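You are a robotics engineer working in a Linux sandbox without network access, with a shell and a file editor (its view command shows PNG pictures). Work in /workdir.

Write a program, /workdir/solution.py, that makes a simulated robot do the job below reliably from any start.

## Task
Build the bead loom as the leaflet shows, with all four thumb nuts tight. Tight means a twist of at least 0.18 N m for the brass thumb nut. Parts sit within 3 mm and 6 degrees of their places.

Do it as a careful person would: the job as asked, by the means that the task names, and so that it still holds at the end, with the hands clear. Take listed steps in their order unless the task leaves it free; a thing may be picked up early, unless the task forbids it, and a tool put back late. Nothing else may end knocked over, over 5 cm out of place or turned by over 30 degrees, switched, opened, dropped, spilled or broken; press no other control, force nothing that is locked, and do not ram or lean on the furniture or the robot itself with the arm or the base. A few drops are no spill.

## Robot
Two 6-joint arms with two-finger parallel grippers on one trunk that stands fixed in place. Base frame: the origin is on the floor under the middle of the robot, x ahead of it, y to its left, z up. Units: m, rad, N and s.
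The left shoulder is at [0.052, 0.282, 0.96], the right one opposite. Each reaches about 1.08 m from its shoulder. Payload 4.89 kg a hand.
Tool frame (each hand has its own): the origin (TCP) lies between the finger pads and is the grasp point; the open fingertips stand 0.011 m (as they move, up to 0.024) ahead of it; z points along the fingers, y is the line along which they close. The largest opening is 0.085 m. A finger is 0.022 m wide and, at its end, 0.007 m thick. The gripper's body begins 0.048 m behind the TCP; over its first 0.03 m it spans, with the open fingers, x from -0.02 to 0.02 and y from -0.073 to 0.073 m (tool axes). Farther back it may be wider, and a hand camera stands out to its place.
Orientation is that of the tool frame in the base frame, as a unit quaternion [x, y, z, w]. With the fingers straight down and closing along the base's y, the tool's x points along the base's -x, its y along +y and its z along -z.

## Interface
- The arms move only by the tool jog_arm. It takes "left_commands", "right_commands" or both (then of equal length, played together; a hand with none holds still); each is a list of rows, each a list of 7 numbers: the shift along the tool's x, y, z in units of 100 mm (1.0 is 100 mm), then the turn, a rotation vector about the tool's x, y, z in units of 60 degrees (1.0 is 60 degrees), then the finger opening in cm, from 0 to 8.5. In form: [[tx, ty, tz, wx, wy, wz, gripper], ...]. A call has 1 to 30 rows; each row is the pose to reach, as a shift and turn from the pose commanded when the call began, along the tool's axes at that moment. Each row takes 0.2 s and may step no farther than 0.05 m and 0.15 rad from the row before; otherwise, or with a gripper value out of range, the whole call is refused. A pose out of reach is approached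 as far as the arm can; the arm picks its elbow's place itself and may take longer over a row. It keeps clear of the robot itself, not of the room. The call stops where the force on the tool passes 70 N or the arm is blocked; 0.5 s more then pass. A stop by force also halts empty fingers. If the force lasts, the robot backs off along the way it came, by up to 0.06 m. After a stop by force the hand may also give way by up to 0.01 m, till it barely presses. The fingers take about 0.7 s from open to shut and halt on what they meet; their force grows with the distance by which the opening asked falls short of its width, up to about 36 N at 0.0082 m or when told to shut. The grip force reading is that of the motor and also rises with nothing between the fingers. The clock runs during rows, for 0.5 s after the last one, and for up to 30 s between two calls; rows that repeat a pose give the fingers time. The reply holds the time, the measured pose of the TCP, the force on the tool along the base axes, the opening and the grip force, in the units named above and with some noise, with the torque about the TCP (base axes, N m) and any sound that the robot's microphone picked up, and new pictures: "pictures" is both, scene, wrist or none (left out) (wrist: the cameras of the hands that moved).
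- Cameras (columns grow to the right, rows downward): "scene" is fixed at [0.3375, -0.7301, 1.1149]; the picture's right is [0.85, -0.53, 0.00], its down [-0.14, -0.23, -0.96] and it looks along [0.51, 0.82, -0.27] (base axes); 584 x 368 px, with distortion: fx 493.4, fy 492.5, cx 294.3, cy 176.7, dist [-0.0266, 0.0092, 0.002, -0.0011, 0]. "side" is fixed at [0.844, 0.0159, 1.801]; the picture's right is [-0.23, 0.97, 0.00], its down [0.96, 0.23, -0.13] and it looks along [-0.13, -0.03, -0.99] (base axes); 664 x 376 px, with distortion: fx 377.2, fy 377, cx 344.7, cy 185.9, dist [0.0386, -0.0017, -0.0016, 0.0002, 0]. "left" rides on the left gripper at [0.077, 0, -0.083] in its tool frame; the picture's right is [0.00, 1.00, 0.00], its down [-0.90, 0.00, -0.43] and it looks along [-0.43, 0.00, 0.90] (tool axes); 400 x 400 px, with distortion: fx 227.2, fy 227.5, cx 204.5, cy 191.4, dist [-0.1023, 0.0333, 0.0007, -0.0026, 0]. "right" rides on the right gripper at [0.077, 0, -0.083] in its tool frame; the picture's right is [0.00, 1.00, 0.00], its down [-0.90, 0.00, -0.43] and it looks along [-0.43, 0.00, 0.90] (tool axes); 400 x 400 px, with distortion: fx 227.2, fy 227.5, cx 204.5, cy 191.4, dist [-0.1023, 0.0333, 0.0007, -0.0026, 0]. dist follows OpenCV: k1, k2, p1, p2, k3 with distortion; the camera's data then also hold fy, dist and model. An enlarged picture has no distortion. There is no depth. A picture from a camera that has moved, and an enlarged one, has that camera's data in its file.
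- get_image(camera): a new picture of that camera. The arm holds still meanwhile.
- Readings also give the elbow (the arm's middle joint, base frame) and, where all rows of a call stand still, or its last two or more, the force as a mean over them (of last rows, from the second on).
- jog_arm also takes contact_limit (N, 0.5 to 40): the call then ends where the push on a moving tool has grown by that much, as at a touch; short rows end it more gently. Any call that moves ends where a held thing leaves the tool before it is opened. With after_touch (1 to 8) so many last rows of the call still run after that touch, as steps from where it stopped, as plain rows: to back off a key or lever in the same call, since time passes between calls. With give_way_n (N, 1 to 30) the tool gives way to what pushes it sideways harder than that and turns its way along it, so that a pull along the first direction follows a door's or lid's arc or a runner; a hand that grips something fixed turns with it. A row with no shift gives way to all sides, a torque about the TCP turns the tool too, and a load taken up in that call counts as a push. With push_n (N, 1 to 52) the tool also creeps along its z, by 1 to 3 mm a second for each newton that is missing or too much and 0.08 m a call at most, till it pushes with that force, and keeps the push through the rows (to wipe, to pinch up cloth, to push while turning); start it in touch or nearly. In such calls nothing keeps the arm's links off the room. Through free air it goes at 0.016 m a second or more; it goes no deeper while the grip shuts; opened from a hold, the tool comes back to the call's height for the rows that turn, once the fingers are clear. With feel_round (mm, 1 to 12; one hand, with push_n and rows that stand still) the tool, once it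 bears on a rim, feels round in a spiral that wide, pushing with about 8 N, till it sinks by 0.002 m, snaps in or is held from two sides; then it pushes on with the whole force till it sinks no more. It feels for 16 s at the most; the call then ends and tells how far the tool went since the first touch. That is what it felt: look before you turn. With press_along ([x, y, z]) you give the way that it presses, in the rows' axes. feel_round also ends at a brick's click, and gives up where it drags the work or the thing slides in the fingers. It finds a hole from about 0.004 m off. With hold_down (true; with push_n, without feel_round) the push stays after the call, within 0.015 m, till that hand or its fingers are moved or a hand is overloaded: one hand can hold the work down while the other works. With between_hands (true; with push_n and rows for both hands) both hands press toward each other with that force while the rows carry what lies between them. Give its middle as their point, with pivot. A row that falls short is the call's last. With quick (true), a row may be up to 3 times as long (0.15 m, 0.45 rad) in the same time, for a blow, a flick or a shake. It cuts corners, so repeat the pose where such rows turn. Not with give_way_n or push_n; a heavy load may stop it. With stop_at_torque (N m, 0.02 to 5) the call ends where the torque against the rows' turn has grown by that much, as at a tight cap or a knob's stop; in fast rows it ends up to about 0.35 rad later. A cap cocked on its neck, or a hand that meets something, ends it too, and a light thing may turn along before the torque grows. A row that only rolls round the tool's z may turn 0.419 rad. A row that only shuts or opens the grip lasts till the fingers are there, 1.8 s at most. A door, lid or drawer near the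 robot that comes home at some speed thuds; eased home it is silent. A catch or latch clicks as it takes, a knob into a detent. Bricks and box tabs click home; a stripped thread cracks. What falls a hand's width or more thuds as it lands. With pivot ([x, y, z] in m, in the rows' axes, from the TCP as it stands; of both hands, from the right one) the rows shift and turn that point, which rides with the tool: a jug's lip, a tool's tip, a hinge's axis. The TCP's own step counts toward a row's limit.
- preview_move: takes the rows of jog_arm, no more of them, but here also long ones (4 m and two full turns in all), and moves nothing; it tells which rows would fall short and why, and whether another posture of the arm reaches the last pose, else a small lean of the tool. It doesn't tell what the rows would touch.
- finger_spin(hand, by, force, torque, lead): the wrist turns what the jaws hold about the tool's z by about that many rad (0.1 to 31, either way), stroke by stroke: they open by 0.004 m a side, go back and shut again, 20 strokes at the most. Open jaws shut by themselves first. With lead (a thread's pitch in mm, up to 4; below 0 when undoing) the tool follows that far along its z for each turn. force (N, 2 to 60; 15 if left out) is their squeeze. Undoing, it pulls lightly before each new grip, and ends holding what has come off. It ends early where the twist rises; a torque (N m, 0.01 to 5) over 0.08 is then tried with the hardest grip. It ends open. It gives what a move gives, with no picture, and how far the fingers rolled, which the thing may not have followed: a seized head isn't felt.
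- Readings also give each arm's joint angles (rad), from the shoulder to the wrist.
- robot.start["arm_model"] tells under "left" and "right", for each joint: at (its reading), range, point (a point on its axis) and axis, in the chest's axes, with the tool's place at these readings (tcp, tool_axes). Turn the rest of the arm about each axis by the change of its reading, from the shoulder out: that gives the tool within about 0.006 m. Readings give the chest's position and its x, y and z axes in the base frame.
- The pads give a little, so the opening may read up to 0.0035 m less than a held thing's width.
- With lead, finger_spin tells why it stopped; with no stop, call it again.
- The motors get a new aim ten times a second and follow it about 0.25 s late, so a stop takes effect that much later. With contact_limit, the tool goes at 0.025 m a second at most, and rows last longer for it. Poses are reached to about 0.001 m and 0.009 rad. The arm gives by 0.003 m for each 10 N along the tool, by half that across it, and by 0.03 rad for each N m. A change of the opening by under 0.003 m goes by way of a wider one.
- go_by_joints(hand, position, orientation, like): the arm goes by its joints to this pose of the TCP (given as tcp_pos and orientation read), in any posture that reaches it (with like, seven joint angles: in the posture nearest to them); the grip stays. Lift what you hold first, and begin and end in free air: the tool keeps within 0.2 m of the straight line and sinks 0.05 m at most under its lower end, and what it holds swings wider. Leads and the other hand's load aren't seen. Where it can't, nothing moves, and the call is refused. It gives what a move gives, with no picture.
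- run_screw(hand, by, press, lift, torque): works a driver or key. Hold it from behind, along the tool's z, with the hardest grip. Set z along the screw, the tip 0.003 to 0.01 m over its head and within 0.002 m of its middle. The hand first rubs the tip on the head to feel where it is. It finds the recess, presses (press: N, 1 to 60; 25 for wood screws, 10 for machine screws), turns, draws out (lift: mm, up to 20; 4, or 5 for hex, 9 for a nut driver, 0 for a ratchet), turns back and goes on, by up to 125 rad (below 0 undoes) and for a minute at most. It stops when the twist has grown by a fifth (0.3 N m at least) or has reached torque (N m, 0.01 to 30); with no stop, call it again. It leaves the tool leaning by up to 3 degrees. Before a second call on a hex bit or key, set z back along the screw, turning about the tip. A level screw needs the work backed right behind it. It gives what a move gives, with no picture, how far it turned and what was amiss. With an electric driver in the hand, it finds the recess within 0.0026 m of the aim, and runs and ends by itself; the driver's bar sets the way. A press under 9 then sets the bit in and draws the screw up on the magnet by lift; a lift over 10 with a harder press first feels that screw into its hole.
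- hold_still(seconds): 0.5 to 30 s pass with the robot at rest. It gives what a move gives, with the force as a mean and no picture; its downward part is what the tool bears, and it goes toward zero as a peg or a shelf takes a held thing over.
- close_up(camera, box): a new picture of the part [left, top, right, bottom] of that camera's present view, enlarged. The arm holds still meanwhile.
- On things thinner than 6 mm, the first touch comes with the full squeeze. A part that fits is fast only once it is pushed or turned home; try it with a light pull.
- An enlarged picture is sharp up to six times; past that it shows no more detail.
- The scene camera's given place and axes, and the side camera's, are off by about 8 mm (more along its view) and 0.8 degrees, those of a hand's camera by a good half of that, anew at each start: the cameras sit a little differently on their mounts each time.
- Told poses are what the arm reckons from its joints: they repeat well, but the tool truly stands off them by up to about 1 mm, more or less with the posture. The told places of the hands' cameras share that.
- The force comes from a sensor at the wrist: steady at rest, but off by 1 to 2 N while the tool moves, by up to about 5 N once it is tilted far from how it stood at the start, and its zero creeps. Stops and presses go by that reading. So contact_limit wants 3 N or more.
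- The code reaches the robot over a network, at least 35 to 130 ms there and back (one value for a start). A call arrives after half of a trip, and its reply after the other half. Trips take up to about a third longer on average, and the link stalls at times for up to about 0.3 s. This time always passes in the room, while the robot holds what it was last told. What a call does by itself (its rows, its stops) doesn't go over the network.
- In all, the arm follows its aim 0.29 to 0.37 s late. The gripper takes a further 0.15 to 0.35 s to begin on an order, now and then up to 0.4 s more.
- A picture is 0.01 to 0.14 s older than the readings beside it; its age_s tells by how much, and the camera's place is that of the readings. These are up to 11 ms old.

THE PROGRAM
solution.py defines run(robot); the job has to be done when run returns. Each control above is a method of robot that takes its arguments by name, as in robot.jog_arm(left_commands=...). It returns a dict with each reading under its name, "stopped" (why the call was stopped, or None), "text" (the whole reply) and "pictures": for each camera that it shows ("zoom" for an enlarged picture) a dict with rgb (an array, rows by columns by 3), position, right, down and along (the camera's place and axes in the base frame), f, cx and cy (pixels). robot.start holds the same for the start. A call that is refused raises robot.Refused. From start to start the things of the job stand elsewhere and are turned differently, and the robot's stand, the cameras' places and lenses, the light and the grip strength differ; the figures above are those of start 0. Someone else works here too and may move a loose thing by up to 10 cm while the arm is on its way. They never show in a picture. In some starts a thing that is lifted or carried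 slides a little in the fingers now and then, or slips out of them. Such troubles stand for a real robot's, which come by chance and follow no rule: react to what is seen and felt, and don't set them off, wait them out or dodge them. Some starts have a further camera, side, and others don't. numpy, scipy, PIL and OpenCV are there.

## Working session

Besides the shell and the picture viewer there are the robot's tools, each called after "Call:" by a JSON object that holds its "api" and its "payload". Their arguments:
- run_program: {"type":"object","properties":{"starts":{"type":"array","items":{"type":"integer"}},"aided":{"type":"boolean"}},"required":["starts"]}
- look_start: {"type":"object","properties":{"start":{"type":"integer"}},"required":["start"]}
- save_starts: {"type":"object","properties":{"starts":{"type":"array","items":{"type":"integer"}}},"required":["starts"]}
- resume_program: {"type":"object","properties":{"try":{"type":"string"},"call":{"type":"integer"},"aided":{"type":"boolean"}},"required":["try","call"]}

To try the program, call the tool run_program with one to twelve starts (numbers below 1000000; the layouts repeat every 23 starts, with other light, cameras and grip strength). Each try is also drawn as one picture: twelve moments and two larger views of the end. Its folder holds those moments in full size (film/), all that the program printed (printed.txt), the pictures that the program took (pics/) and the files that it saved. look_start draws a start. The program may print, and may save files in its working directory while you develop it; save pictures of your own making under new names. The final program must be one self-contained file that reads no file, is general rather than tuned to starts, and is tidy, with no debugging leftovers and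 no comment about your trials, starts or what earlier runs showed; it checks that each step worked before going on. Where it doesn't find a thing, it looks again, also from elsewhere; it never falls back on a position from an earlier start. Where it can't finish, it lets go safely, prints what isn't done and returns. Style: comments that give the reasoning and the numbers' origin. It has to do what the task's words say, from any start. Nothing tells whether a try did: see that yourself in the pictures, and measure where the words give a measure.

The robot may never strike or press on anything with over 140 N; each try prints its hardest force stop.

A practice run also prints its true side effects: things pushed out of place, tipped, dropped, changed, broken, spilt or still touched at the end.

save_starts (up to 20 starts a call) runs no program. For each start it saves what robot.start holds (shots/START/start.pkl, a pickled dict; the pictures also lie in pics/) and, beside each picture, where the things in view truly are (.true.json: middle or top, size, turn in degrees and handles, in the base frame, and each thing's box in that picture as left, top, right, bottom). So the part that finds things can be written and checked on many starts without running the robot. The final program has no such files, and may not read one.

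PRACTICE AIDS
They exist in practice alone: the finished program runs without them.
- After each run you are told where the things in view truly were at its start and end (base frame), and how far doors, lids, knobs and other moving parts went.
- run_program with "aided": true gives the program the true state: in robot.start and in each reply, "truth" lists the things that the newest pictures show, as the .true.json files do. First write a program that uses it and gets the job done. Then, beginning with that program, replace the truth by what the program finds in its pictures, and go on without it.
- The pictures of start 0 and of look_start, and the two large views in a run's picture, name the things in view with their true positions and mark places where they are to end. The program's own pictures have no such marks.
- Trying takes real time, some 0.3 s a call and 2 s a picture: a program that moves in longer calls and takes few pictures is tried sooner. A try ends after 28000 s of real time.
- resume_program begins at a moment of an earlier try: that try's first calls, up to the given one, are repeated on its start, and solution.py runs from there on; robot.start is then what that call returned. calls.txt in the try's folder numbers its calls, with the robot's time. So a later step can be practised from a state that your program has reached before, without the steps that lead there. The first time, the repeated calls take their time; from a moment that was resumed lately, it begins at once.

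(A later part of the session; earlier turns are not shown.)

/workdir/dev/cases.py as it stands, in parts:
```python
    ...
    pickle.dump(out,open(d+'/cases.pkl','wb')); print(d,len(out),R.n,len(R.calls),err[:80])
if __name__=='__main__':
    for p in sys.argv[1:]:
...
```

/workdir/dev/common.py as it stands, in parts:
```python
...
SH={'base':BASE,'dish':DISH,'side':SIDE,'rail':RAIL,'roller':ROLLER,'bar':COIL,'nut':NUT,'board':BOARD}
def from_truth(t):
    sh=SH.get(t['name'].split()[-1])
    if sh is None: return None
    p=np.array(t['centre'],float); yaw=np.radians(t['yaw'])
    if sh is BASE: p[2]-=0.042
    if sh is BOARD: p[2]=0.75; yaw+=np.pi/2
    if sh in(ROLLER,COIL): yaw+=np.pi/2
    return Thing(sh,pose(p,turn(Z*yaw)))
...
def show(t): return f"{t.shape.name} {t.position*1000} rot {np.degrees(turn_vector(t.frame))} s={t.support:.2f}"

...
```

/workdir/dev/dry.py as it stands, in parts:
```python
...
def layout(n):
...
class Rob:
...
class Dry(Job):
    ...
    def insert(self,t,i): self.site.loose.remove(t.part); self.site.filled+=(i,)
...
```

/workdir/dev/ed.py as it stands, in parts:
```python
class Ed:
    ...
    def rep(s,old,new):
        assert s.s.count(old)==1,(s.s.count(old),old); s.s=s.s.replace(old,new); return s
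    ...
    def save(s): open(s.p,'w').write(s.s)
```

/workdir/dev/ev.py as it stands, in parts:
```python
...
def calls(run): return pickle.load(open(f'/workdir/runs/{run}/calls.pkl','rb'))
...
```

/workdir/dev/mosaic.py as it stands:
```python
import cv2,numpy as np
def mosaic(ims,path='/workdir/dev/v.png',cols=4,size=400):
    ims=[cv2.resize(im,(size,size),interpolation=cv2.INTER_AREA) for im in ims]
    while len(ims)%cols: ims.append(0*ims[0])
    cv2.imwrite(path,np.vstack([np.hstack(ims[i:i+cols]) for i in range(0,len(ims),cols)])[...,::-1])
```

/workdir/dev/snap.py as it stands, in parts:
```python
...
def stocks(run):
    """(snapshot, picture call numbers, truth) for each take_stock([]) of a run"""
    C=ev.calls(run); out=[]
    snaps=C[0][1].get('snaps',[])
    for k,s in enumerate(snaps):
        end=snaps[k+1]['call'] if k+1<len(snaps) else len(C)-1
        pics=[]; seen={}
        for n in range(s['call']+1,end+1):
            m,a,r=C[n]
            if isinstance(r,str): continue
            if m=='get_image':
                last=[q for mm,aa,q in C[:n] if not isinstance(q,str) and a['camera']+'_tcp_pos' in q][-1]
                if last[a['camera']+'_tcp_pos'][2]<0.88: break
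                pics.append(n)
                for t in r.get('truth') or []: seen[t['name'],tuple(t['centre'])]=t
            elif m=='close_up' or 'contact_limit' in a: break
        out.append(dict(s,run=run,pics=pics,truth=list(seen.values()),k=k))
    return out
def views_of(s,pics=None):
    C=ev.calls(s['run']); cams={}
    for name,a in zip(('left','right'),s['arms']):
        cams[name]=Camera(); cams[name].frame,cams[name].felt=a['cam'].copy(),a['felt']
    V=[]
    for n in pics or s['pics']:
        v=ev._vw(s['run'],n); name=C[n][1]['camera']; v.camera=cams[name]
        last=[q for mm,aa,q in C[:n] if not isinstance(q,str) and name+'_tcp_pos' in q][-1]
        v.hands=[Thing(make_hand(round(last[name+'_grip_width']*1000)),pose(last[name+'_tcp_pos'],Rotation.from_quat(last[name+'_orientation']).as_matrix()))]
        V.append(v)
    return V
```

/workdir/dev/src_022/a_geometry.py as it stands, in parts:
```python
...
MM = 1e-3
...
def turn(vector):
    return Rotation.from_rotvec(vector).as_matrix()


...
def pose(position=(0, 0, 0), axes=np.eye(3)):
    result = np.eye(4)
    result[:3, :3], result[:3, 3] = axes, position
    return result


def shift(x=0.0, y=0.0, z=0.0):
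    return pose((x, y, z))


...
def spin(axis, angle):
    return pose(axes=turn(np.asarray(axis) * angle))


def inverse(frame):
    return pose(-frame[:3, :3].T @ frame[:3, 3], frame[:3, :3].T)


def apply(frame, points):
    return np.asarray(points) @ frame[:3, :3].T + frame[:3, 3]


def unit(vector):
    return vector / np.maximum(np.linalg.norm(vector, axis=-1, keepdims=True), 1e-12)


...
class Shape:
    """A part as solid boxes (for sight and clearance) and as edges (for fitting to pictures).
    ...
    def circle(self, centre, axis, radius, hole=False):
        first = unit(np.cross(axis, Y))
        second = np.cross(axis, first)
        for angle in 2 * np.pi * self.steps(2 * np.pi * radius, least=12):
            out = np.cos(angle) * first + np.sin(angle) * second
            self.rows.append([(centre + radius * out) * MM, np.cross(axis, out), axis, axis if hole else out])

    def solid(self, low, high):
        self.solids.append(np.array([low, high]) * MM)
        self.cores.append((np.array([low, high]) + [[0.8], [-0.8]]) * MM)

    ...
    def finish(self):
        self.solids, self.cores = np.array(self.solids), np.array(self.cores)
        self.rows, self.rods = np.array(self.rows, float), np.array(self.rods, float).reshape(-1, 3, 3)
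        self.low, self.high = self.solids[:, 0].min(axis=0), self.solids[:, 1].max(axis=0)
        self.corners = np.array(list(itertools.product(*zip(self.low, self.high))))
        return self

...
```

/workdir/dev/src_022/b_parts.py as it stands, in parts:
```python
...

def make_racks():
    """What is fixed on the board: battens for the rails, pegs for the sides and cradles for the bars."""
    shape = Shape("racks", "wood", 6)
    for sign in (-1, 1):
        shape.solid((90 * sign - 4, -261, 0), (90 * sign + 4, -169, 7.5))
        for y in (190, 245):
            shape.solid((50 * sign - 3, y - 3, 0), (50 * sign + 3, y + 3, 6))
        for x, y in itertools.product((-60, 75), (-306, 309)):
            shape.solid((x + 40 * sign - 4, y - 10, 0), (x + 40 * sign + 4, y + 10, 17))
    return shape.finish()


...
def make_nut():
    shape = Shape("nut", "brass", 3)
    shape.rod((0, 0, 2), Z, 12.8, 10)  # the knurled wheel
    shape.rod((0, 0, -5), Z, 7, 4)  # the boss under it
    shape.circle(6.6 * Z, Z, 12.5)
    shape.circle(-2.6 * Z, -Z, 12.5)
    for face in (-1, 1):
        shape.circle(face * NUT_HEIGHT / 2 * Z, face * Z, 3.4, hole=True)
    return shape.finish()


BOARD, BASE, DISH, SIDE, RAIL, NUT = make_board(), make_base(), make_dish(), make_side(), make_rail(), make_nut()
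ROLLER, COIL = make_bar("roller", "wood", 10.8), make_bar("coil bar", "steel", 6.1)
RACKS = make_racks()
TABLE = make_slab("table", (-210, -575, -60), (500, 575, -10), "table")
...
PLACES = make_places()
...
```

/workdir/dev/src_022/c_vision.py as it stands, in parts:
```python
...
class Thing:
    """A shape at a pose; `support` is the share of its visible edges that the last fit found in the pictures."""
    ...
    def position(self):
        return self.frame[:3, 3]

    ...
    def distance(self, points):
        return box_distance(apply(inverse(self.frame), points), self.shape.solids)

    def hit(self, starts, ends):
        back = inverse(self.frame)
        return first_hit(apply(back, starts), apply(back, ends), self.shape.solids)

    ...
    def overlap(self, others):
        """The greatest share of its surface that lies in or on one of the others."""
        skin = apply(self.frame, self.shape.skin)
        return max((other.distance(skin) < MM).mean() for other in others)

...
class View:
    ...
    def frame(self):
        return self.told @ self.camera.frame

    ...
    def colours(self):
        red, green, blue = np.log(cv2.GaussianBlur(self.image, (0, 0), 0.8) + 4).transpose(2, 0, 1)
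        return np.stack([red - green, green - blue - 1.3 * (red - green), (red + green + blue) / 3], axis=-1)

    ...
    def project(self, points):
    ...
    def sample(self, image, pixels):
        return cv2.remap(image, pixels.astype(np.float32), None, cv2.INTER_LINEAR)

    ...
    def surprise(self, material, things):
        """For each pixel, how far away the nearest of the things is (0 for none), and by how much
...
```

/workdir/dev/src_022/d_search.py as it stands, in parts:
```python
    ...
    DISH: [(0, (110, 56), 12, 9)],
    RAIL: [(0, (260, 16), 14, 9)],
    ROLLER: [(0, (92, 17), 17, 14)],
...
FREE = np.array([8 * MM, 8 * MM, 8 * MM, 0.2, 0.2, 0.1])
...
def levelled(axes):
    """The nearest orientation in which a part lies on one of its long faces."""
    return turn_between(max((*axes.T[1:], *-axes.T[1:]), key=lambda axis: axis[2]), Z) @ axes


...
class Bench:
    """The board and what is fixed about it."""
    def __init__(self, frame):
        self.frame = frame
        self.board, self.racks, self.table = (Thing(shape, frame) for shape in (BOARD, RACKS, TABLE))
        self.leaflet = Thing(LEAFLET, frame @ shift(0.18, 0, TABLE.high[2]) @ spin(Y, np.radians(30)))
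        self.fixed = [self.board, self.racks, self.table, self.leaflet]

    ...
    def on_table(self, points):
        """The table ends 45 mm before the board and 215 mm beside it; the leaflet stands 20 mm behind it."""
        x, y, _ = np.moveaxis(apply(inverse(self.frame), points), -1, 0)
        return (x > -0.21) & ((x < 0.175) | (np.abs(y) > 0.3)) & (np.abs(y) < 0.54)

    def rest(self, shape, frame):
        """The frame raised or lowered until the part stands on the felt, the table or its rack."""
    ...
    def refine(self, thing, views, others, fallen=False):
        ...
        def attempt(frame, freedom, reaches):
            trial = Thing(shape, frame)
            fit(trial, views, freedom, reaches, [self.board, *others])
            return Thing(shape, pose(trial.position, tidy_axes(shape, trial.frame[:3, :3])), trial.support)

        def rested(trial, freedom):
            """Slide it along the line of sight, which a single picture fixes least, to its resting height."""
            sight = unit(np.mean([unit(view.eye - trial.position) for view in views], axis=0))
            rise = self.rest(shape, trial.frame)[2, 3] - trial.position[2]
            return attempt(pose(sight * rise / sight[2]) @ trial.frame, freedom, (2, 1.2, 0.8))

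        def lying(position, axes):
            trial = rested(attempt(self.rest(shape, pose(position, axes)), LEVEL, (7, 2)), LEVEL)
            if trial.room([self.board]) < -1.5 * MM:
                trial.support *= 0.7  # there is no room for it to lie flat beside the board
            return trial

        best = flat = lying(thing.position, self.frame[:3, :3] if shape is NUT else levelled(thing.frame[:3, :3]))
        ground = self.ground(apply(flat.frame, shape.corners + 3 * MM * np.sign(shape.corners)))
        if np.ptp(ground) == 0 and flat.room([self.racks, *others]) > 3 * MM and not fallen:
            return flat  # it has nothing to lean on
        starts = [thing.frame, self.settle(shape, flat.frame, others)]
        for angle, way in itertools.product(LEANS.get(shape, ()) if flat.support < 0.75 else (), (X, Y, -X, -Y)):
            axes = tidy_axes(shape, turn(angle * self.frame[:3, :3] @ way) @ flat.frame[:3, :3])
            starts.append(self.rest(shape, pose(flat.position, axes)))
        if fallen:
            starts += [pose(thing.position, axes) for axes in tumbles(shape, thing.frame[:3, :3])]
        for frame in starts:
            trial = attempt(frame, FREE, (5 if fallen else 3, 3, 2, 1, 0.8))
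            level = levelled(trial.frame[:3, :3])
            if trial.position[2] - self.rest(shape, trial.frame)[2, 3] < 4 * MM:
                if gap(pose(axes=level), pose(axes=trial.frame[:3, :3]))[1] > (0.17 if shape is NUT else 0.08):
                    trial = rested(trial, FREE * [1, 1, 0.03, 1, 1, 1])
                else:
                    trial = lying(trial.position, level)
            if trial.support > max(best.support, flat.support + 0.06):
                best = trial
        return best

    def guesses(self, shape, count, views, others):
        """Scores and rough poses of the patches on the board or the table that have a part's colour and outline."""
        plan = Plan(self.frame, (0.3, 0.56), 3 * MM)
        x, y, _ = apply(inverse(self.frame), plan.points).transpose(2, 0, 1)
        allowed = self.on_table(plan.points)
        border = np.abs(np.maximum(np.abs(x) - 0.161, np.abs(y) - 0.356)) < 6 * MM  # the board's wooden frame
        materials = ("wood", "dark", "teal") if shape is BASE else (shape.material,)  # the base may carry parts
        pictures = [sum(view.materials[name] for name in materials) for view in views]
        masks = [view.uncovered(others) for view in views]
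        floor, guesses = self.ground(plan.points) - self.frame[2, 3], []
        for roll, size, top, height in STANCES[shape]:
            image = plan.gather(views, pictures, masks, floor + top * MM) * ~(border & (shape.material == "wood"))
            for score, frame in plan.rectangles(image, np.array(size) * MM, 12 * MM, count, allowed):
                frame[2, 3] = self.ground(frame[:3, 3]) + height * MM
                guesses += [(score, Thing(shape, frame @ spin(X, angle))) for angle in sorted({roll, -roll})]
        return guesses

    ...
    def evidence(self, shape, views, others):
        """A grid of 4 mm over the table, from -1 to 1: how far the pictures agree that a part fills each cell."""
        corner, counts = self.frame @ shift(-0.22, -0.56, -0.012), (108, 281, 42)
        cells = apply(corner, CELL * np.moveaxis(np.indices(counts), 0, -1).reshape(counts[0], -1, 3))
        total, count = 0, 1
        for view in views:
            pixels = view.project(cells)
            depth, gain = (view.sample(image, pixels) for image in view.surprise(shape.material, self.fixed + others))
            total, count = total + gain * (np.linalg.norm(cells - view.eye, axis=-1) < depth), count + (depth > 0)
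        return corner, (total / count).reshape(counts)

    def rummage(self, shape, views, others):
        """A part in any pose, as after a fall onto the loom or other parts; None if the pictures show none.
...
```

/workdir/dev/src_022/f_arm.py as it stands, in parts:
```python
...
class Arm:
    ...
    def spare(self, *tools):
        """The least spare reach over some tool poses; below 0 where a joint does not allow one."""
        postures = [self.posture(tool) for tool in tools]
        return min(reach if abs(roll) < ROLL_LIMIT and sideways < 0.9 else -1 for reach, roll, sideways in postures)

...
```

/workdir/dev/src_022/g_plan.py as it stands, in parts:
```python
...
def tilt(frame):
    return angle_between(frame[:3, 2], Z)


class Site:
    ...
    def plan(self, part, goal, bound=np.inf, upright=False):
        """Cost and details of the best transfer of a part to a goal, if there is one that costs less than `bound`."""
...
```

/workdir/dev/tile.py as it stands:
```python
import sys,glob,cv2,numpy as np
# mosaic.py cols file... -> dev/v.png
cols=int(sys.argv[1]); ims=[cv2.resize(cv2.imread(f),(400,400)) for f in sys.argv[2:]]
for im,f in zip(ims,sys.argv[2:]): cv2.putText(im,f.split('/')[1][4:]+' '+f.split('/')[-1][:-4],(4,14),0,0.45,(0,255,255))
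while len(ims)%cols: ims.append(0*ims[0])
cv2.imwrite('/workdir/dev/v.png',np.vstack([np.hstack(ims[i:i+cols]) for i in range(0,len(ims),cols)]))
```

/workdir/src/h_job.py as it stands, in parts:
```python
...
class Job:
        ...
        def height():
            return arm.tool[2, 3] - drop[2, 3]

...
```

```bash
cd /workdir && python3 - <<'EOF'
import sys; sys.path.insert(0,'dev')
from dry import *
st,b,P=layout(0); r=Rob(); r.start=st; j=Job(r); a=j.arms[0]
print(a.tool_length,a.wrist_link,a.span,a.offset)
EOF
cut -c1-190 runs/023_start14/log.txt | grep -B9 -m1 "did not close squarely" | cut -c1-190; echo; grep -B22 -m1 "does not get tight" runs/023_start18/log.txt | cut -c1-190 | awk 'NR<4||NR>14'; grep -n "DROP rail kind 1" runs/023_start16/log.txt; tail -22 runs/023_start16/log.txt | grep get_image | cut -c1-40 | tr '\n' ' '; ls runs/023_start16/pics | tail -18 | grep png | tr '\n' ' '
```

```text
0.2420100059986154 0.09997973924147374 0.8169827339504385 -0.13398338999999998
    #452 t=910.3 L 15rows  [627.1  97.6 801.6] F [-0.7  0.7 -0.4] Tz 0.020 w 34.8 j -0.55 
    > sight left nut@[636.2 107.  749.4] yaw -100.8 tilt 19.6 s=0.90 err [1.2 0.  0.4] true yaw 60.0 tilt 22
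      #453 t=None close_up {'camera': 'left', 'box': [145, 145, 259, 260]}
    < sight = T[634.  108.6 754.6]/-92.9/22.9 err [-1.   1.6  5.6] true yaw 60.0 tilt 22
    #454 t=911.8 L 2rows  [625.5 100.3 791.6] F [-1.3  0.9 -0.5] Tz -0.050 w 34.8 j -0.52 
    > take [left nut@[634.  108.6 754.6] yaw -92.9 tilt 22.9 s=0.90 err [-1.   1.6  5.6] true yaw 60.0 tilt 22 cost 1.15 lean 0.24] T[628.5 103.3 777.9]/127.9/18.1
      #455 t=913.3 L 4rows {'contact_limit': 4} [628.4 103.7 778. ] F [-1.   1.  -0.2] Tz -0.020 w 34.8 j -0.52 
      #456 t=914.7 L 1rows  [627.9 102.2 780.6] F [-3.3 -1.4  5.2] Tz -0.020 w 0.0 j -0.52 
      #457 t=916.6 L 1rows  [627.9 102.2 780.7] F [-0.7  0.7 -0.8] Tz 0.000 w 34.8 j -0.52 
      !! the fingers did not close squarely on the nut

    #724 t=1610.1 L 15rows {'stop_at_torque': 0.12} [765.7  65.8 854.5] F [0.1 0.4 0.3] Tz 0.030 w 25.2 j -2.85 
    #725 t=1614.2 L 16rows  [765.5  65.6 854.7] F [ 0.2  0.2 -0.3] Tz 0.040 w 34.4 j 2.85 
    #726 t=1618.4 L 15rows {'stop_at_torque': 0.12} [766.   66.  854.6] F [ 0.4 -0.1 -0.5] Tz 0.020 w 25.2 j -2.85 
    #738 t=1670.5 L 15rows {'stop_at_torque': 0.12} [765.9  65.5 854.3] F [ 0.2  0.2 -0.2] Tz 0.020 w 25.6 j -2.85 
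    #739 t=1674.9 L 16rows  [766.   65.7 854.5] F [ 0.7  0.6 -0.3] Tz 0.040 w 34.9 j 2.85 
    #740 t=1679.0 L 15rows {'stop_at_torque': 0.12} [765.7  65.5 854.4] F [ 0.3  0.7 -0.4] Tz 0.030 w 25.2 j -2.85 
    #741 t=1683.3 L 16rows  [765.8  65.9 854.8] F [ 0.7  0.1 -0.5] Tz 0.020 w 34.4 j 2.85 
    #742 t=1687.5 L 15rows {'stop_at_torque': 0.12} [766.   65.5 854.6] F [0.2 0.2 0.2] Tz 0.020 w 25.2 j -2.85 
    #743 t=1691.8 L 16rows  [766.   65.7 854.6] F [ 0.2  0.6 -0.3] Tz 0.030 w 34.4 j 2.85 
    #744 t=1695.9 L 15rows {'stop_at_torque': 0.12} [765.9  65.5 854.4] F [0.8 0.1 0.1] Tz 0.040 w 25.6 j -2.85 
    #745 t=1700.2 L 16rows  [766.   65.8 854.6] F [ 0.6 -0.1 -0.3] Tz 0.030 w 34.9 j 2.85 
    !! the nut does not get tight
438:  DROP rail kind 1 at [ 786.4 -111.5  873.1] on base [-91.9  15.1 122.8]
#303 t=None get_image {'camera': 'left'} #305 t=None get_image {'camera': 'left'} #307 t=None get_image {'camera': 'left'} #309 t=None get_image {'camera': 'left'} #312 t=None get_image {'camera': 'right' #314 t=None get_image {'camera': 'right' #316 t=None get_image {'camera': 'right' #318 t=None get_image {'camera': 'right' 345_right.png 349_left.png 351_left.png 353_left.png 355_left.png 358_right.png 360_right.png 362_right.png 365_right.png 
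```

```bash
cd /workdir && cat > dev/t3.py <<'EOF'
from snap import *
S=stocks('023_start16')[-1]
print(S['pics'], S['filled'])
V=views_of(S,S['pics'][:30]); b=Bench(S['bench'])
ims=[v.rgb for v in V]
for k in (3,4,8,9,13,18): cv2.imwrite(f'/tmp/p{k}.png',V[k].rgb[...,::-1])
EOF
python3 dev/t3.py && python3 dev/tile.py 3 /tmp/p3.png /tmp/p4.png /tmp/p8.png /tmp/p9.png /tmp/p13.png /tmp/p18.png
```

```text
[237, 239, 241, 243, 245, 248, 250, 252, 254, 256, 259, 261, 263, 265, 267, 270, 272, 274, 276, 278, 281, 283, 285, 287, 289, 292, 294, 296, 298, 300, 303, 305, 307, 309, 312, 314, 316, 318] (0, 1, 2, 4, 3, 6, 5, 7)
```

View /workdir/dev/v.png

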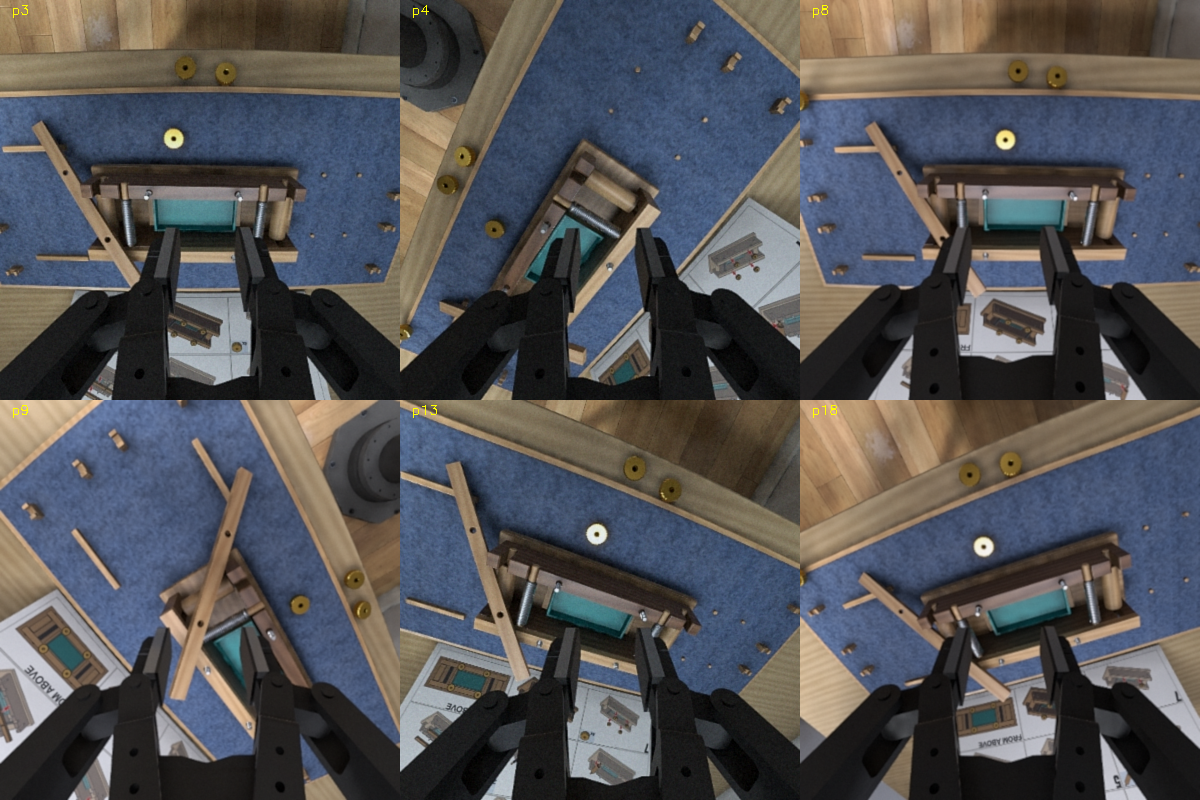

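```bash
cd /workdir && cat > dev/t3.py <<'EOF'
from snap import *
run,k,name=sys.argv[1],int(sys.argv[2]),sys.argv[3]
S=stocks(run)[k]
V=views_of(S,S['pics'][:10]); b=Bench(S['bench'])
parts=[Thing(BASE,S['base'])]+[Thing(PLACES[i].shape,S['base']@PLACES[i].frame) for i in S['filled']]
T=[from_truth(t) for t in S['truth']]; T=[t for t in T if t and t.shape is NUT and name!='nut']
print([(t['centre'],t['yaw'],t['tilt']) for t in S['truth'] if name in t['name']])
ref=b.refine
def refine(g,*a,**k):
    r=ref(g,*a,**k); print('  guess',show(g),'axis',g.frame[:3,0],'\n     ->',show(r),r.frame[:3,0],'ov %.2f'%r.overlap(parts+T)); return r
b.refine=refine
t0=time.time(); r=b.rummage(SH[name],V,parts+T); print(r and show(r),time.time()-t0)
c,g=b.evidence(SH[name],V,parts+T)
print(g.max(), np.sort(g,axis=None)[-1500])
im=np.hstack([g.max(axis=2).T[::-1],g.max(axis=0)[::-1]]); cv2.imwrite('/tmp/g.png',cv2.resize(np.uint8(np.clip(im*300,0,255)),None,fx=3,fy=3,interpolation=0))
EOF
python3 dev/t3.py 023_start16 -1 rail
```

```text
[([0.784, -0.151, 0.805], 39.0, 27), ([0.843, -0.021, 0.821], 89.0, 0)]
  guess rail [ 782.58 -151.43  804.7 ] rot [-77.47 -46.15  11.99] s=0.00 axis [0.72 0.57 0.39] 
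     -> rail [ 783.94 -150.71  805.32] rot [ -6.84 -26.05  35.01] s=0.88 [0.72 0.58 0.38] ov 0.01
  guess rail [ 793.21 -143.14  814.89] rot [  62.71 -100.6  -121.17] s=0.00 axis [-0.71 -0.57 -0.42] 
     -> rail [ 792.86 -145.72  762.32] rot [  38.05 -103.96 -103.96] s=0.25 [-0.76 -0.65  0.  ] ov 0.28
  guess rail [ 775.59 -158.48  797.59] rot [-92.33 -50.94   2.7 ] s=0.00 axis [0.7  0.56 0.44] 
     -> rail [ 776.7  -157.36  807.75] rot [56.82 -2.54 45.44] s=0.37 [0.72 0.58 0.38] ov 0.00
  guess rail [ 823.03 -119.42  823.55] rot [-16.37 105.64 -89.62] s=0.00 axis [-0.74 -0.57 -0.36] 
     -> rail [ 819.88 -124.71  821.73] rot [-14.15 101.95 -91.53] s=0.35 [-0.72 -0.58 -0.38] ov 0.02
rail [ 783.94 -150.71  805.32] rot [ -6.84 -26.05  35.01] s=0.88 19.788121938705444
0.8654626607894897 0.6566006342569987
```

View /tmp/g.png

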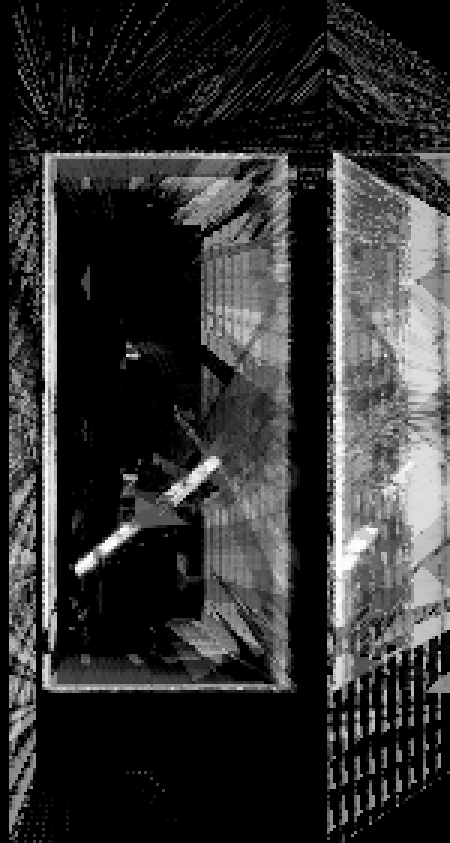

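```bash
cd /workdir && cat > dev/nutcases.py <<'EOF'
# the close-ups of loose nuts, with the truth
from snap import *
def nutcases(runs):
    out=[]
    for run in runs:
        C=ev.calls(run); snaps=C[0][1].get('snaps')
        if not snaps: continue
        s=dict(snaps[-1],run=run)
        for n,(m,a,r) in enumerate(C):
            if m!='close_up': continue
            last=[q for mm,aa,q in C[:n] if not isinstance(q,str) and a['camera']+'_tcp_pos' in q][-1]
            if last[a['camera']+'_grip_width']>0.02 and last[a['camera']+'_grip_width']<0.03: continue
            v=views_of(s,[n])[0]
            T=[t for t in r.get('truth') or [] if 'nut' in t['name']]
            if not T: continue
            t=min(T,key=lambda t:np.linalg.norm(v.project(np.array(t['centre']))-v.size/2))
            if np.linalg.norm(v.project(np.array(t['centre']))-v.size/2)<0.15*v.size[0]: out.append((run,n,v,t,s,r['truth']))
    return out
if __name__=='__main__':
    N=nutcases(['023_start14','023_start18']); ims=[]
    print([(n,t['tilt']) for _,n,v,t,*_ in N])
    pick=[c for c in N if c[3]['tilt']>170][:6]+[c for c in N if 90<c[3]['tilt']<170][:2]+[c for c in N if c[3]['tilt']<5][::3][:7]
    for run,n,v,t,*_ in pick:
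        im=cv2.resize(v.rgb,(260,260)); cv2.putText(im,f"{run[-2:]} {n} {t['tilt']}",(3,14),0,0.5,(255,255,0),1); ims.append(im)
    ims+=[0*ims[0]]*(-len(ims)%5)
    cv2.imwrite('dev/v.png',np.vstack([np.hstack(ims[i:i+5]) for i in range(0,len(ims),5)])[...,::-1])
EOF
python3 dev/nutcases.py
```

```text
[(65, 0), (75, 0), (313, 0), (344, 0), (375, 0), (410, 0), (441, 22), (443, 22), (445, 22), (447, 22), (449, 22), (451, 22), (453, 22), (482, 0), (513, 20), (515, 20), (525, 0), (527, 0), (562, 139), (564, 139), (566, 139), (568, 139), (596, 140), (598, 140), (600, 140), (602, 140), (604, 140), (606, 140), (609, 140), (611, 140), (613, 140), (641, 147), (669, 154), (671, 154), (348, 0), (378, 0), (442, 0), (473, 180), (503, 0), (513, 0), (516, 0), (552, 45), (582, 0), (612, 0), (673, 180), (704, 180)]
```

View /workdir/dev/v.png

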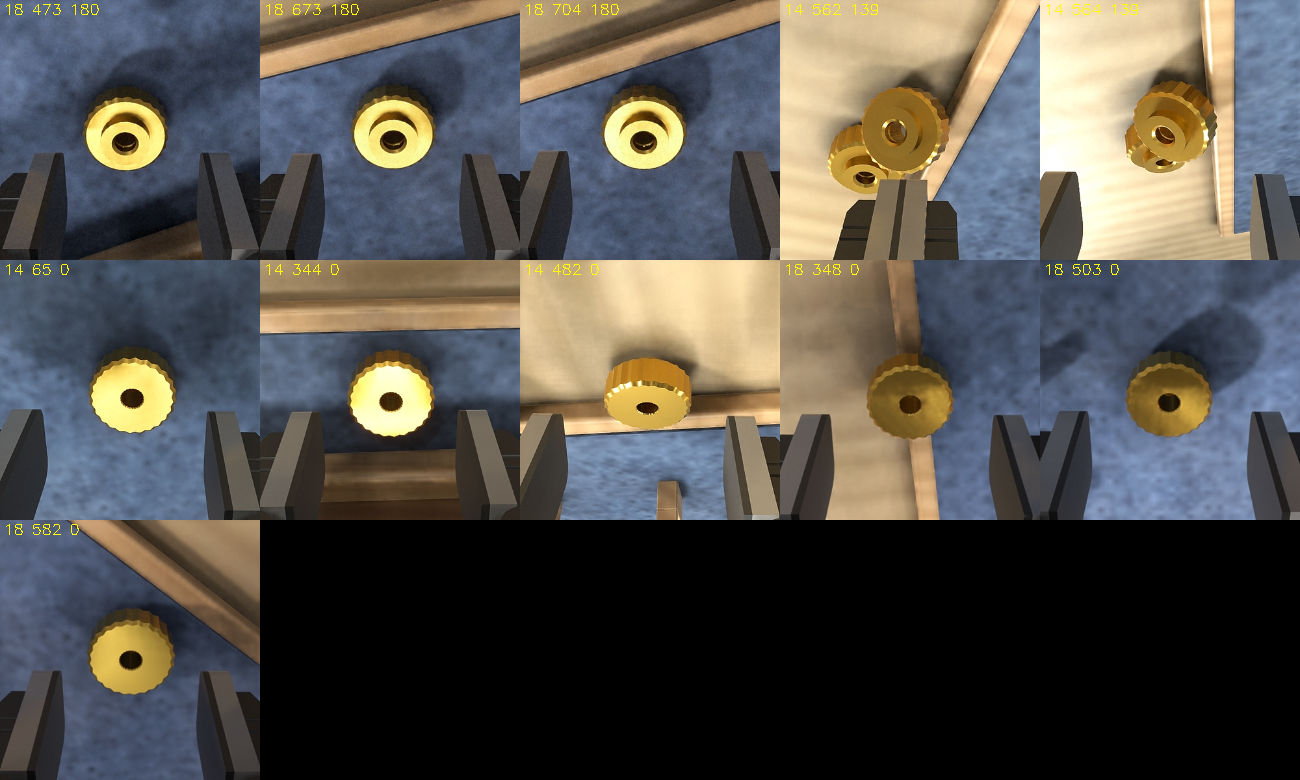

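```bash
cd /workdir && cat > /tmp/e3.py <<'EOF'
import sys; sys.path.insert(0,'/workdir/dev')
from ed import Ed
Ed('b_parts.py').rep('''    shape.circle(-2.6 * Z, -Z, 12.5)
''','''    shape.circle(-2.6 * Z, -Z, 12.5)
    shape.circle(-7 * Z, -Z, 7)
''').rep('''def make_racks():''','''def make_border():
    """The board's wooden frame, with some mm to spare."""
    shape = Shape("border", "wood", 12)
    for sign in (-1, 1):
        shape.solid((161 * sign - 6, -362, -10), (161 * sign + 6, 362, 1))
        shape.solid((-167, 356 * sign - 6, -10), (167, 356 * sign + 6, 1))
    return shape.finish()


def make_racks():''').rep("RACKS = make_racks()","BORDER, RACKS = make_border(), make_racks()").save()
d=Ed('d_search.py')
d.rep("    RAIL: [(0, (260, 16), 14, 9)],","    RAIL: [(0, (260, 16), 14, 9), (np.pi / 2, (260, 10), 14, 8)],")
d.rep("        self.board, self.racks, self.table = (Thing(shape, frame) for shape in (BOARD, RACKS, TABLE))",
"        self.board, self.border, self.racks, self.table = (Thing(s, frame) for s in (BOARD, BORDER, RACKS, TABLE))")
d.rep('''        x, y, _ = apply(inverse(self.frame), plan.points).transpose(2, 0, 1)
        allowed = self.on_table(plan.points)
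        border = np.abs(np.maximum(np.abs(x) - 0.161, np.abs(y) - 0.356)) < 6 * MM  # the board's wooden frame
''','''        allowed = self.on_table(plan.points)
        border = self.border.distance(plan.points.reshape(-1, 3)).reshape(allowed.shape) < 0
''')
d.rep('''        total, count = 0, 1
        for view in views:
            pixels = view.project(cells)
            depth, gain = (view.sample(image, pixels) for image in view.surprise(shape.material, self.fixed + others))
''','''        known, total, count = [*self.fixed, self.border, *others], 0, 1
        for view in views:
            pixels = view.project(cells)
            depth, gain = (view.sample(image, pixels) for image in view.surprise(shape.material, known))
''')
d.rep('''        best = flat = lying(thing.position, self.frame[:3, :3] if shape is NUT else levelled(thing.frame[:3, :3]))
''','''        def landed(trial):
            """Slide it away along the line of sight until it lies on something."""
            skin = apply(trial.frame, shape.skin)
            way = -0.02 * sight(trial)
            free = min(other.hit(skin, skin + way).min() for other in (self.board, self.table, self.racks, *others))
            return attempt(pose(free * way) @ trial.frame, FREE * [1, 1, 0.03, 1, 1, 1], (2, 1.2, 0.8))

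        face = np.sign(thing.frame[2, 2]) or 1
        best = flat = lying(thing.position, np.diag([1, face, face]) if shape is NUT else levelled(thing.frame[:3, :3]))
''')
d.rep('''        def rested(trial, freedom):
            """Slide it along the line of sight, which a single picture fixes least, to its resting height."""
            sight = unit(np.mean([unit(view.eye - trial.position) for view in views], axis=0))
            rise = self.rest(shape, trial.frame)[2, 3] - trial.position[2]
            return attempt(pose(sight * rise / sight[2]) @ trial.frame, freedom, (2, 1.2, 0.8))
''','''        def sight(trial):
            return unit(np.mean([unit(view.eye - trial.position) for view in views], axis=0))

        def rested(trial, freedom):
            """Slide it along the line of sight, which a single picture fixes least, to its resting height."""
            rise = self.rest(shape, trial.frame)[2, 3] - trial.position[2]
            return attempt(pose(sight(trial) * rise / sight(trial)[2]) @ trial.frame, freedom, (2, 1.2, 0.8))
''')
d.rep('''            level = levelled(trial.frame[:3, :3])
            if trial.position[2] - self.rest(shape, trial.frame)[2, 3] < 4 * MM:
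''','''            if trial.position[2] - self.rest(shape, trial.frame)[2, 3] > 4 * MM:
                trial = landed(trial)
            level = levelled(trial.frame[:3, :3])
            if trial.position[2] - self.rest(shape, trial.frame)[2, 3] < 4 * MM:
''')
d.save()
EOF
python3 /tmp/e3.py && cat > dev/t4.py <<'EOF'
from nutcases import *
N=nutcases(sys.argv[1:])
for run,n,v,t,s,TT in N:
    b=Bench(s['bench']); p=np.array(t['centre'])
    if p[2]>0.8: continue
    others=[Thing(NUT,pose(o['centre'],turn(np.pi*X*(o['tilt']>90)))) for o in TT if 'nut' in o['name'] and o is not t]
    R=[]
    for face in (1,-1):
        r=b.refine(Thing(NUT,pose(p,np.diag([1,face,face]))),[v],others); R.append(r)
    ok=(R[1].support>R[0].support)==(t['tilt']>90)
    print(run[-7:],n,t['tilt'],' | '.join('%.2f t%.0f %s'%(r.support,np.degrees(tilt(r.frame)),np.round((r.position-p)*1000,1)) for r in R),'' if ok else 'WRONG')
EOF
python3 dev/t4.py 023_start14 023_start18 023_start15 023_start16 019_start6 019_start10
```

```text
start14 65 0 0.92 t0 [-0.3 -0.2  0.5] | 0.47 t180 [2.3 1.  0.5] 
start14 75 0 0.67 t0 [0.1 0.2 0.5] | 0.43 t180 [2.3 0.4 0.5] 
start14 313 0 0.76 t0 [0.3 0.7 0.5] | 0.53 t180 [3.2 1.  0.5] 
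start14 344 0 0.82 t0 [0.6 0.4 0.5] | 0.51 t180 [2.5 1.2 0.5] 
start14 375 0 0.84 t0 [0.6 0.4 0.5] | 0.55 t180 [3.6 0.5 0.5] 
start14 410 0 0.84 t0 [0.2 0.  0.5] | 0.42 t180 [0.3 2.  0.5] 
start14 441 22 0.92 t19 [1.8 0.9 0.3] | 0.62 t161 [-2.2  1.3  6.3] 
start14 443 22 0.86 t17 [0.4 0.2 1.2] | 0.58 t148 [-1.8  0.6  4.5] 
start14 445 22 0.89 t26 [ 1.9 -0.1  0.6] | 0.62 t164 [-1.6  1.   7.1] 
start14 447 22 0.91 t24 [1.6 0.8 0.6] | 0.51 t156 [-0.2 -0.1  3.1] 
start14 449 22 0.92 t26 [2.2 1.1 0.3] | 0.58 t144 [0.7 0.9 4.6] 
start14 451 22 0.83 t29 [1.  1.2 1.4] | 0.63 t161 [-2.6  1.7  6.6] 
start14 453 22 0.92 t27 [ 1.8 -0.6  1. ] | 0.68 t150 [ 0.7 -0.2  4. ] 
start14 482 0 0.81 t0 [-0.3 -0.1  0.5] | 0.67 t178 [-0.5 -2.1  6.2] 
start14 513 20 0.90 t20 [0.4 0.8 0.1] | 0.55 t160 [ 1.2 -0.3  2.2] 
start14 515 20 0.90 t18 [-0.2  0.2  0.4] | 0.59 t165 [-2.8  0.4  6. ] 
start14 525 0 0.80 t0 [0.7 0.9 0.5] | 0.51 t180 [1.1 1.2 0.5] 
start14 527 0 0.80 t0 [-0.   1.   0.5] | 0.47 t180 [2.8 0.8 0.5] 
start14 562 139 0.79 t38 [-0.3  1.9 -1.4] | 0.65 t164 [-3.2  0.8  4.3] WRONG
start14 564 139 0.84 t39 [ 1.5  1.9 -2.7] | 0.75 t121 [2.8 1.7 2.4] WRONG
start14 566 139 0.94 t37 [ 0.9  2.1 -2.7] | 0.56 t171 [-1.2 -0.6  3.8] WRONG
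start14 568 139 1.00 t48 [ 0.4  1.5 -1.2] | 0.58 t139 [-1.2  0.5  1.2] WRONG
start14 596 140 0.92 t35 [ 1.1  1.6 -2.8] | 0.76 t142 [ 0.3  1.4 -1. ] WRONG
start14 598 140 0.91 t31 [ 1.1  1.5 -2.9] | 0.56 t170 [-2.2 -0.4  4.2] WRONG
start14 600 140 0.98 t37 [ 1.   1.1 -2.2] | 0.61 t139 [7.2 2.1 0.6] WRONG
start14 602 140 0.88 t34 [ 1.3  1.5 -3. ] | 0.57 t174 [-0.9 -0.5  3.1] WRONG
start14 604 140 0.84 t44 [ 0.3  1.6 -1.9] | 0.61 t169 [ 0.9 -0.2  2.7] WRONG
start14 606 140 0.76 t19 [ 1.6  2.  -3.4] | 0.82 t141 [-0.3 -0.3  1.5] 
start14 609 140 1.00 t39 [ 1.6  1.9 -3.1] | 0.75 t147 [ 0.5  0.8 -1.3] WRONG
start14 611 140 0.98 t32 [ 1.9  0.6 -3. ] | 0.57 t175 [-1.3 -0.5  3.3] WRONG
start14 613 140 0.92 t33 [ 1.5  2.5 -3.3] | 0.74 t144 [-0.2  0.5  0.2] WRONG
start14 641 147 0.98 t27 [ 0.3  1.2 -1.6] | 0.74 t151 [ 0.5  1.2 -0.2] WRONG
start14 669 154 0.83 t34 [-1.2  1.3 -0.5] | 0.96 t143 [ 3.1 -1.3  3. ] 
start14 671 154 0.79 t30 [-2.8  2.2 -0.7] | 0.71 t152 [-1.7 -0.1  2.6] WRONG
start18 348 0 0.88 t0 [ 0.2 -0.1  0.1] | 0.54 t139 [-2.3  1.3  6.7] 
start18 378 0 0.78 t0 [-0.5 -0.3  0.1] | 0.57 t173 [-0.2  0.3  2.4] 
start18 442 0 0.82 t0 [ 0.  -0.5  0.1] | 0.55 t136 [-3.5 -0.6  7.6] 
start18 473 180 0.82 t0 [-2.2  1.   0.1] | 0.74 t180 [ 0.5 -0.5  0.1] WRONG
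start18 503 0 0.87 t0 [-0.5 -0.3  0.1] | 0.46 t180 [ 2.5 -0.4  0.1] 
start18 513 0 0.81 t0 [-0.3  1.2  0.1] | 0.45 t180 [1.7 0.7 0.1] 
start18 516 0 0.86 t0 [-0.3 -0.   0.1] | 0.64 t180 [ 2.6 -1.4  0.1] 
start18 552 45 0.98 t48 [-3.7  0.2  2.2] | 0.72 t149 [ 2.5 -0.1  2.4] 
start18 582 0 0.84 t0 [-0.4  0.1  0.1] | 0.52 t180 [1.3 2.3 0.1] 
start18 612 0 0.87 t0 [-0.2  0.3  0.1] | 0.53 t180 [1.7 2.3 0.1] 
start18 673 180 0.85 t0 [-2.4  1.3  0.1] | 0.70 t180 [0.6 0.3 0.1] WRONG
start18 704 180 0.85 t0 [-1.7  0.9  0.1] | 0.75 t180 [0.5 0.6 0.1] WRONG
start16 28 0 0.87 t0 [ 0.2 -0.6  0.3] | 0.53 t180 [ 3.  -1.6  0.3] 
start16 38 0 0.79 t0 [ 0.2 -1.   0.3] | 0.52 t180 [ 1.9 -1.2  0.3] 
_start6 72 0 0.81 t0 [-0.8 -0.7  0.6] | 0.42 t180 [2.3 0.4 0.6] 
_start6 82 0 0.81 t0 [-1.2  0.4  0.6] | 0.50 t180 [ 0.5 -0.7  0.6] 
start10 41 0 0.79 t0 [0.1 0.3 0.2] | 0.44 t180 [2.8 1.6 0.2] 
start10 51 0 0.72 t0 [0.8 0.5 0.2] | 0.45 t180 [ 2.6 -0.2  0.2] 
```

```bash
cd /workdir && cat > dev/t5.py <<'EOF'
from nutcases import *
import os
def feat(v,f):
    if (v.eye-f[:3,3])@f[:3,2]<0: f=f@shift(z=4*MM)@spin(X,np.pi)
    a=np.linspace(0,2*np.pi,24,False)[:,None,None]; r=np.arange(5,10.1,0.5)[:,None]*MM
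    P=apply(f,r*(np.cos(a)*X+np.sin(a)*Y)+7*MM*Z)
    L=v.sample(np.ascontiguousarray(v.colours[...,2]),v.project(P))
    d=np.abs(L[:,2:]-L[:,:-2]).max(axis=1)
    return np.percentile(d,[30,50,70,85]),d.mean()
if not os.path.exists('/tmp/nc.pkl'):
  out=[]
  for run,n,v,t,s,TT in nutcases(['023_start14','023_start18','023_start16','019_start6','019_start10']):
    b=Bench(s['bench']); p=np.array(t['centre'])
    if p[2]>0.8: continue
    others=[Thing(NUT,pose(o['centre'],turn(np.pi*X*(o['tilt']>90)))) for o in TT if 'nut' in o['name'] and o is not t]
    R=[b.refine(Thing(NUT,pose(p,np.diag([1,face,face]))),[v],others) for face in (1,-1)]
    out.append((run,n,t['tilt'],s,[(r.frame,r.support) for r in R]))
  pickle.dump(out,open('/tmp/nc.pkl','wb'))
for run,n,tl,s,R in sorted(pickle.load(open('/tmp/nc.pkl','rb')),key=lambda c:c[2]):
    v=views_of(s,[n])[0]
    print(run[-2:],n,tl,' | '.join('%.2f %s %.2f'%(su,*feat(v,f)) for f,su in R))
EOF
python3 dev/t5.py
```

```text
14 65 0 0.92 [0.02 0.02 0.03 0.04] 0.03 | 0.47 [0.02 0.02 0.03 0.03] 0.02
14 75 0 0.67 [0.01 0.02 0.04 0.06] 0.03 | 0.43 [0.01 0.02 0.03 0.06] 0.03
14 313 0 0.76 [0.02 0.02 0.03 0.03] 0.02 | 0.53 [0.02 0.02 0.03 0.03] 0.02
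14 344 0 0.82 [0.01 0.01 0.03 0.05] 0.02 | 0.51 [0.01 0.03 0.04 0.06] 0.03
14 375 0 0.84 [0.01 0.01 0.03 0.26] 0.11 | 0.55 [0.01 0.01 0.05 0.3 ] 0.12
14 410 0 0.84 [0.01 0.01 0.01 0.02] 0.01 | 0.42 [0.01 0.01 0.02 0.04] 0.02
14 482 0 0.81 [0.01 0.01 0.02 0.02] 0.01 | 0.67 [0.01 0.01 0.01 0.01] 0.01
14 525 0 0.80 [0. 0. 0. 0.] 0.00 | 0.51 [0.   0.   0.   0.01] 0.00
14 527 0 0.80 [0.01 0.01 0.01 0.02] 0.01 | 0.47 [0.01 0.01 0.01 0.01] 0.01
18 348 0 0.88 [0.06 0.08 0.1  0.13] 0.09 | 0.54 [0.07 0.19 0.61 1.  ] 0.44
18 378 0 0.78 [0.01 0.01 0.01 0.01] 0.01 | 0.57 [0.01 0.01 0.01 0.02] 0.01
18 442 0 0.82 [0.02 0.02 0.03 0.04] 0.03 | 0.55 [0.04 0.87 1.06 1.98] 0.84
18 503 0 0.87 [0.08 0.09 0.12 0.22] 0.12 | 0.46 [0.07 0.09 0.12 0.19] 0.11
18 513 0 0.81 [0. 0. 0. 0.] 0.00 | 0.45 [0. 0. 0. 0.] 0.00
18 516 0 0.86 [0.07 0.09 0.1  0.13] 0.09 | 0.64 [0.08 0.09 0.11 0.15] 0.10
18 582 0 0.84 [0.02 0.02 0.03 0.05] 0.03 | 0.52 [0.01 0.02 0.03 0.04] 0.03
18 612 0 0.87 [0.02 0.02 0.03 0.05] 0.03 | 0.53 [0.02 0.02 0.03 0.04] 0.03
16 28 0 0.87 [0.05 0.07 0.08 0.11] 0.08 | 0.53 [0.05 0.07 0.1  0.12] 0.08
16 38 0 0.79 [0.01 0.01 0.01 0.02] 0.01 | 0.52 [0.01 0.01 0.02 0.02] 0.01
t6 72 0 0.81 [0.02 0.02 0.03 0.04] 0.03 | 0.42 [0.02 0.02 0.03 0.04] 0.02
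t6 82 0 0.81 [0.01 0.01 0.02 0.03] 0.02 | 0.50 [0.01 0.01 0.02 0.02] 0.02
10 41 0 0.79 [0.02 0.03 0.03 0.04] 0.03 | 0.44 [0.02 0.03 0.04 0.04] 0.03
10 51 0 0.72 [0.02 0.02 0.02 0.03] 0.02 | 0.45 [0.02 0.02 0.02 0.03] 0.02
14 513 20 0.90 [0.01 0.01 0.01 0.02] 0.01 | 0.55 [0.01 0.01 0.01 0.02] 0.01
14 515 20 0.90 [0.01 0.01 0.02 0.02] 0.01 | 0.59 [0.01 0.01 0.02 0.02] 0.01
14 441 22 0.92 [0.01 0.02 0.02 0.02] 0.02 | 0.62 [0.01 0.02 0.02 0.03] 0.02
14 443 22 0.86 [0.01 0.01 0.01 0.02] 0.01 | 0.58 [0.01 0.02 0.07 0.71] 0.18
14 445 22 0.89 [0.02 0.03 0.03 0.04] 0.03 | 0.62 [0.02 0.03 0.04 0.04] 0.03
14 447 22 0.91 [0.02 0.02 0.03 0.03] 0.02 | 0.51 [0.02 0.02 0.03 0.03] 0.02
14 449 22 0.92 [0.01 0.02 0.02 0.03] 0.02 | 0.58 [0.01 0.02 0.02 0.03] 0.02
14 451 22 0.83 [0.01 0.02 0.02 0.03] 0.02 | 0.63 [0.01 0.02 0.02 0.03] 0.02
14 453 22 0.92 [0.02 0.03 0.05 0.09] 0.05 | 0.68 [0.02 0.03 0.05 0.09] 0.05
18 552 45 0.98 [0.06 0.07 0.08 0.09] 0.07 | 0.72 [0.07 0.08 0.12 0.73] 0.29
14 562 139 0.79 [0.07 0.17 0.3  0.38] 0.24 | 0.65 [0.13 0.23 0.5  0.77] 0.39
14 564 139 0.84 [0.25 0.34 0.54 1.21] 0.57 | 0.75 [0.11 0.39 0.7  0.76] 0.45
14 566 139 0.94 [0.05 0.08 0.1  0.13] 0.08 | 0.56 [0.06 0.09 0.13 0.22] 0.14
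14 568 139 1.00 [0.04 0.04 0.07 0.12] 0.07 | 0.58 [0.05 0.09 0.11 0.18] 0.11
14 596 140 0.92 [0.1  0.15 0.21 0.3 ] 0.17 | 0.76 [0.08 0.12 0.25 0.29] 0.17
14 598 140 0.91 [0.06 0.08 0.14 0.23] 0.14 | 0.56 [0.07 0.11 0.26 0.33] 0.21
14 600 140 0.98 [0.04 0.06 0.17 0.32] 0.15 | 0.61 [0.01 0.02 0.03 0.61] 0.18
14 602 140 0.88 [0.07 0.09 0.11 0.12] 0.09 | 0.57 [0.09 0.1  0.11 0.22] 0.17
14 604 140 0.84 [0.09 0.16 0.25 0.4 ] 0.22 | 0.61 [0.08 0.22 0.6  0.71] 0.37
14 606 140 0.76 [0.32 0.46 0.66 1.12] 0.59 | 0.82 [0.19 0.33 0.5  0.96] 0.46
14 609 140 1.00 [0.03 0.1  0.18 0.26] 0.15 | 0.75 [0.05 0.1  0.17 0.25] 0.13
14 611 140 0.98 [0.06 0.12 0.19 0.23] 0.16 | 0.57 [0.06 0.16 0.3  0.4 ] 0.23
14 613 140 0.92 [0.08 0.11 0.14 0.22] 0.13 | 0.74 [0.09 0.16 0.21 0.26] 0.16
14 641 147 0.98 [0.11 0.14 0.22 0.42] 0.21 | 0.74 [0.13 0.19 0.24 0.34] 0.22
14 669 154 0.83 [0.42 0.64 0.83 0.92] 0.62 | 0.96 [0.42 0.68 1.15 1.54] 0.74
14 671 154 0.79 [0.25 0.55 0.63 0.7 ] 0.47 | 0.71 [0.25 0.56 0.68 0.84] 0.50
18 473 180 0.82 [0.78 0.98 1.32 1.67] 0.98 | 0.74 [0.45 0.89 1.24 1.59] 0.89
18 673 180 0.85 [0.92 1.06 1.28 1.57] 1.01 | 0.70 [0.56 0.98 1.28 1.57] 0.93
18 704 180 0.85 [0.7  1.1  1.29 1.51] 0.97 | 0.75 [0.98 1.24 1.4  1.51] 1.07
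```

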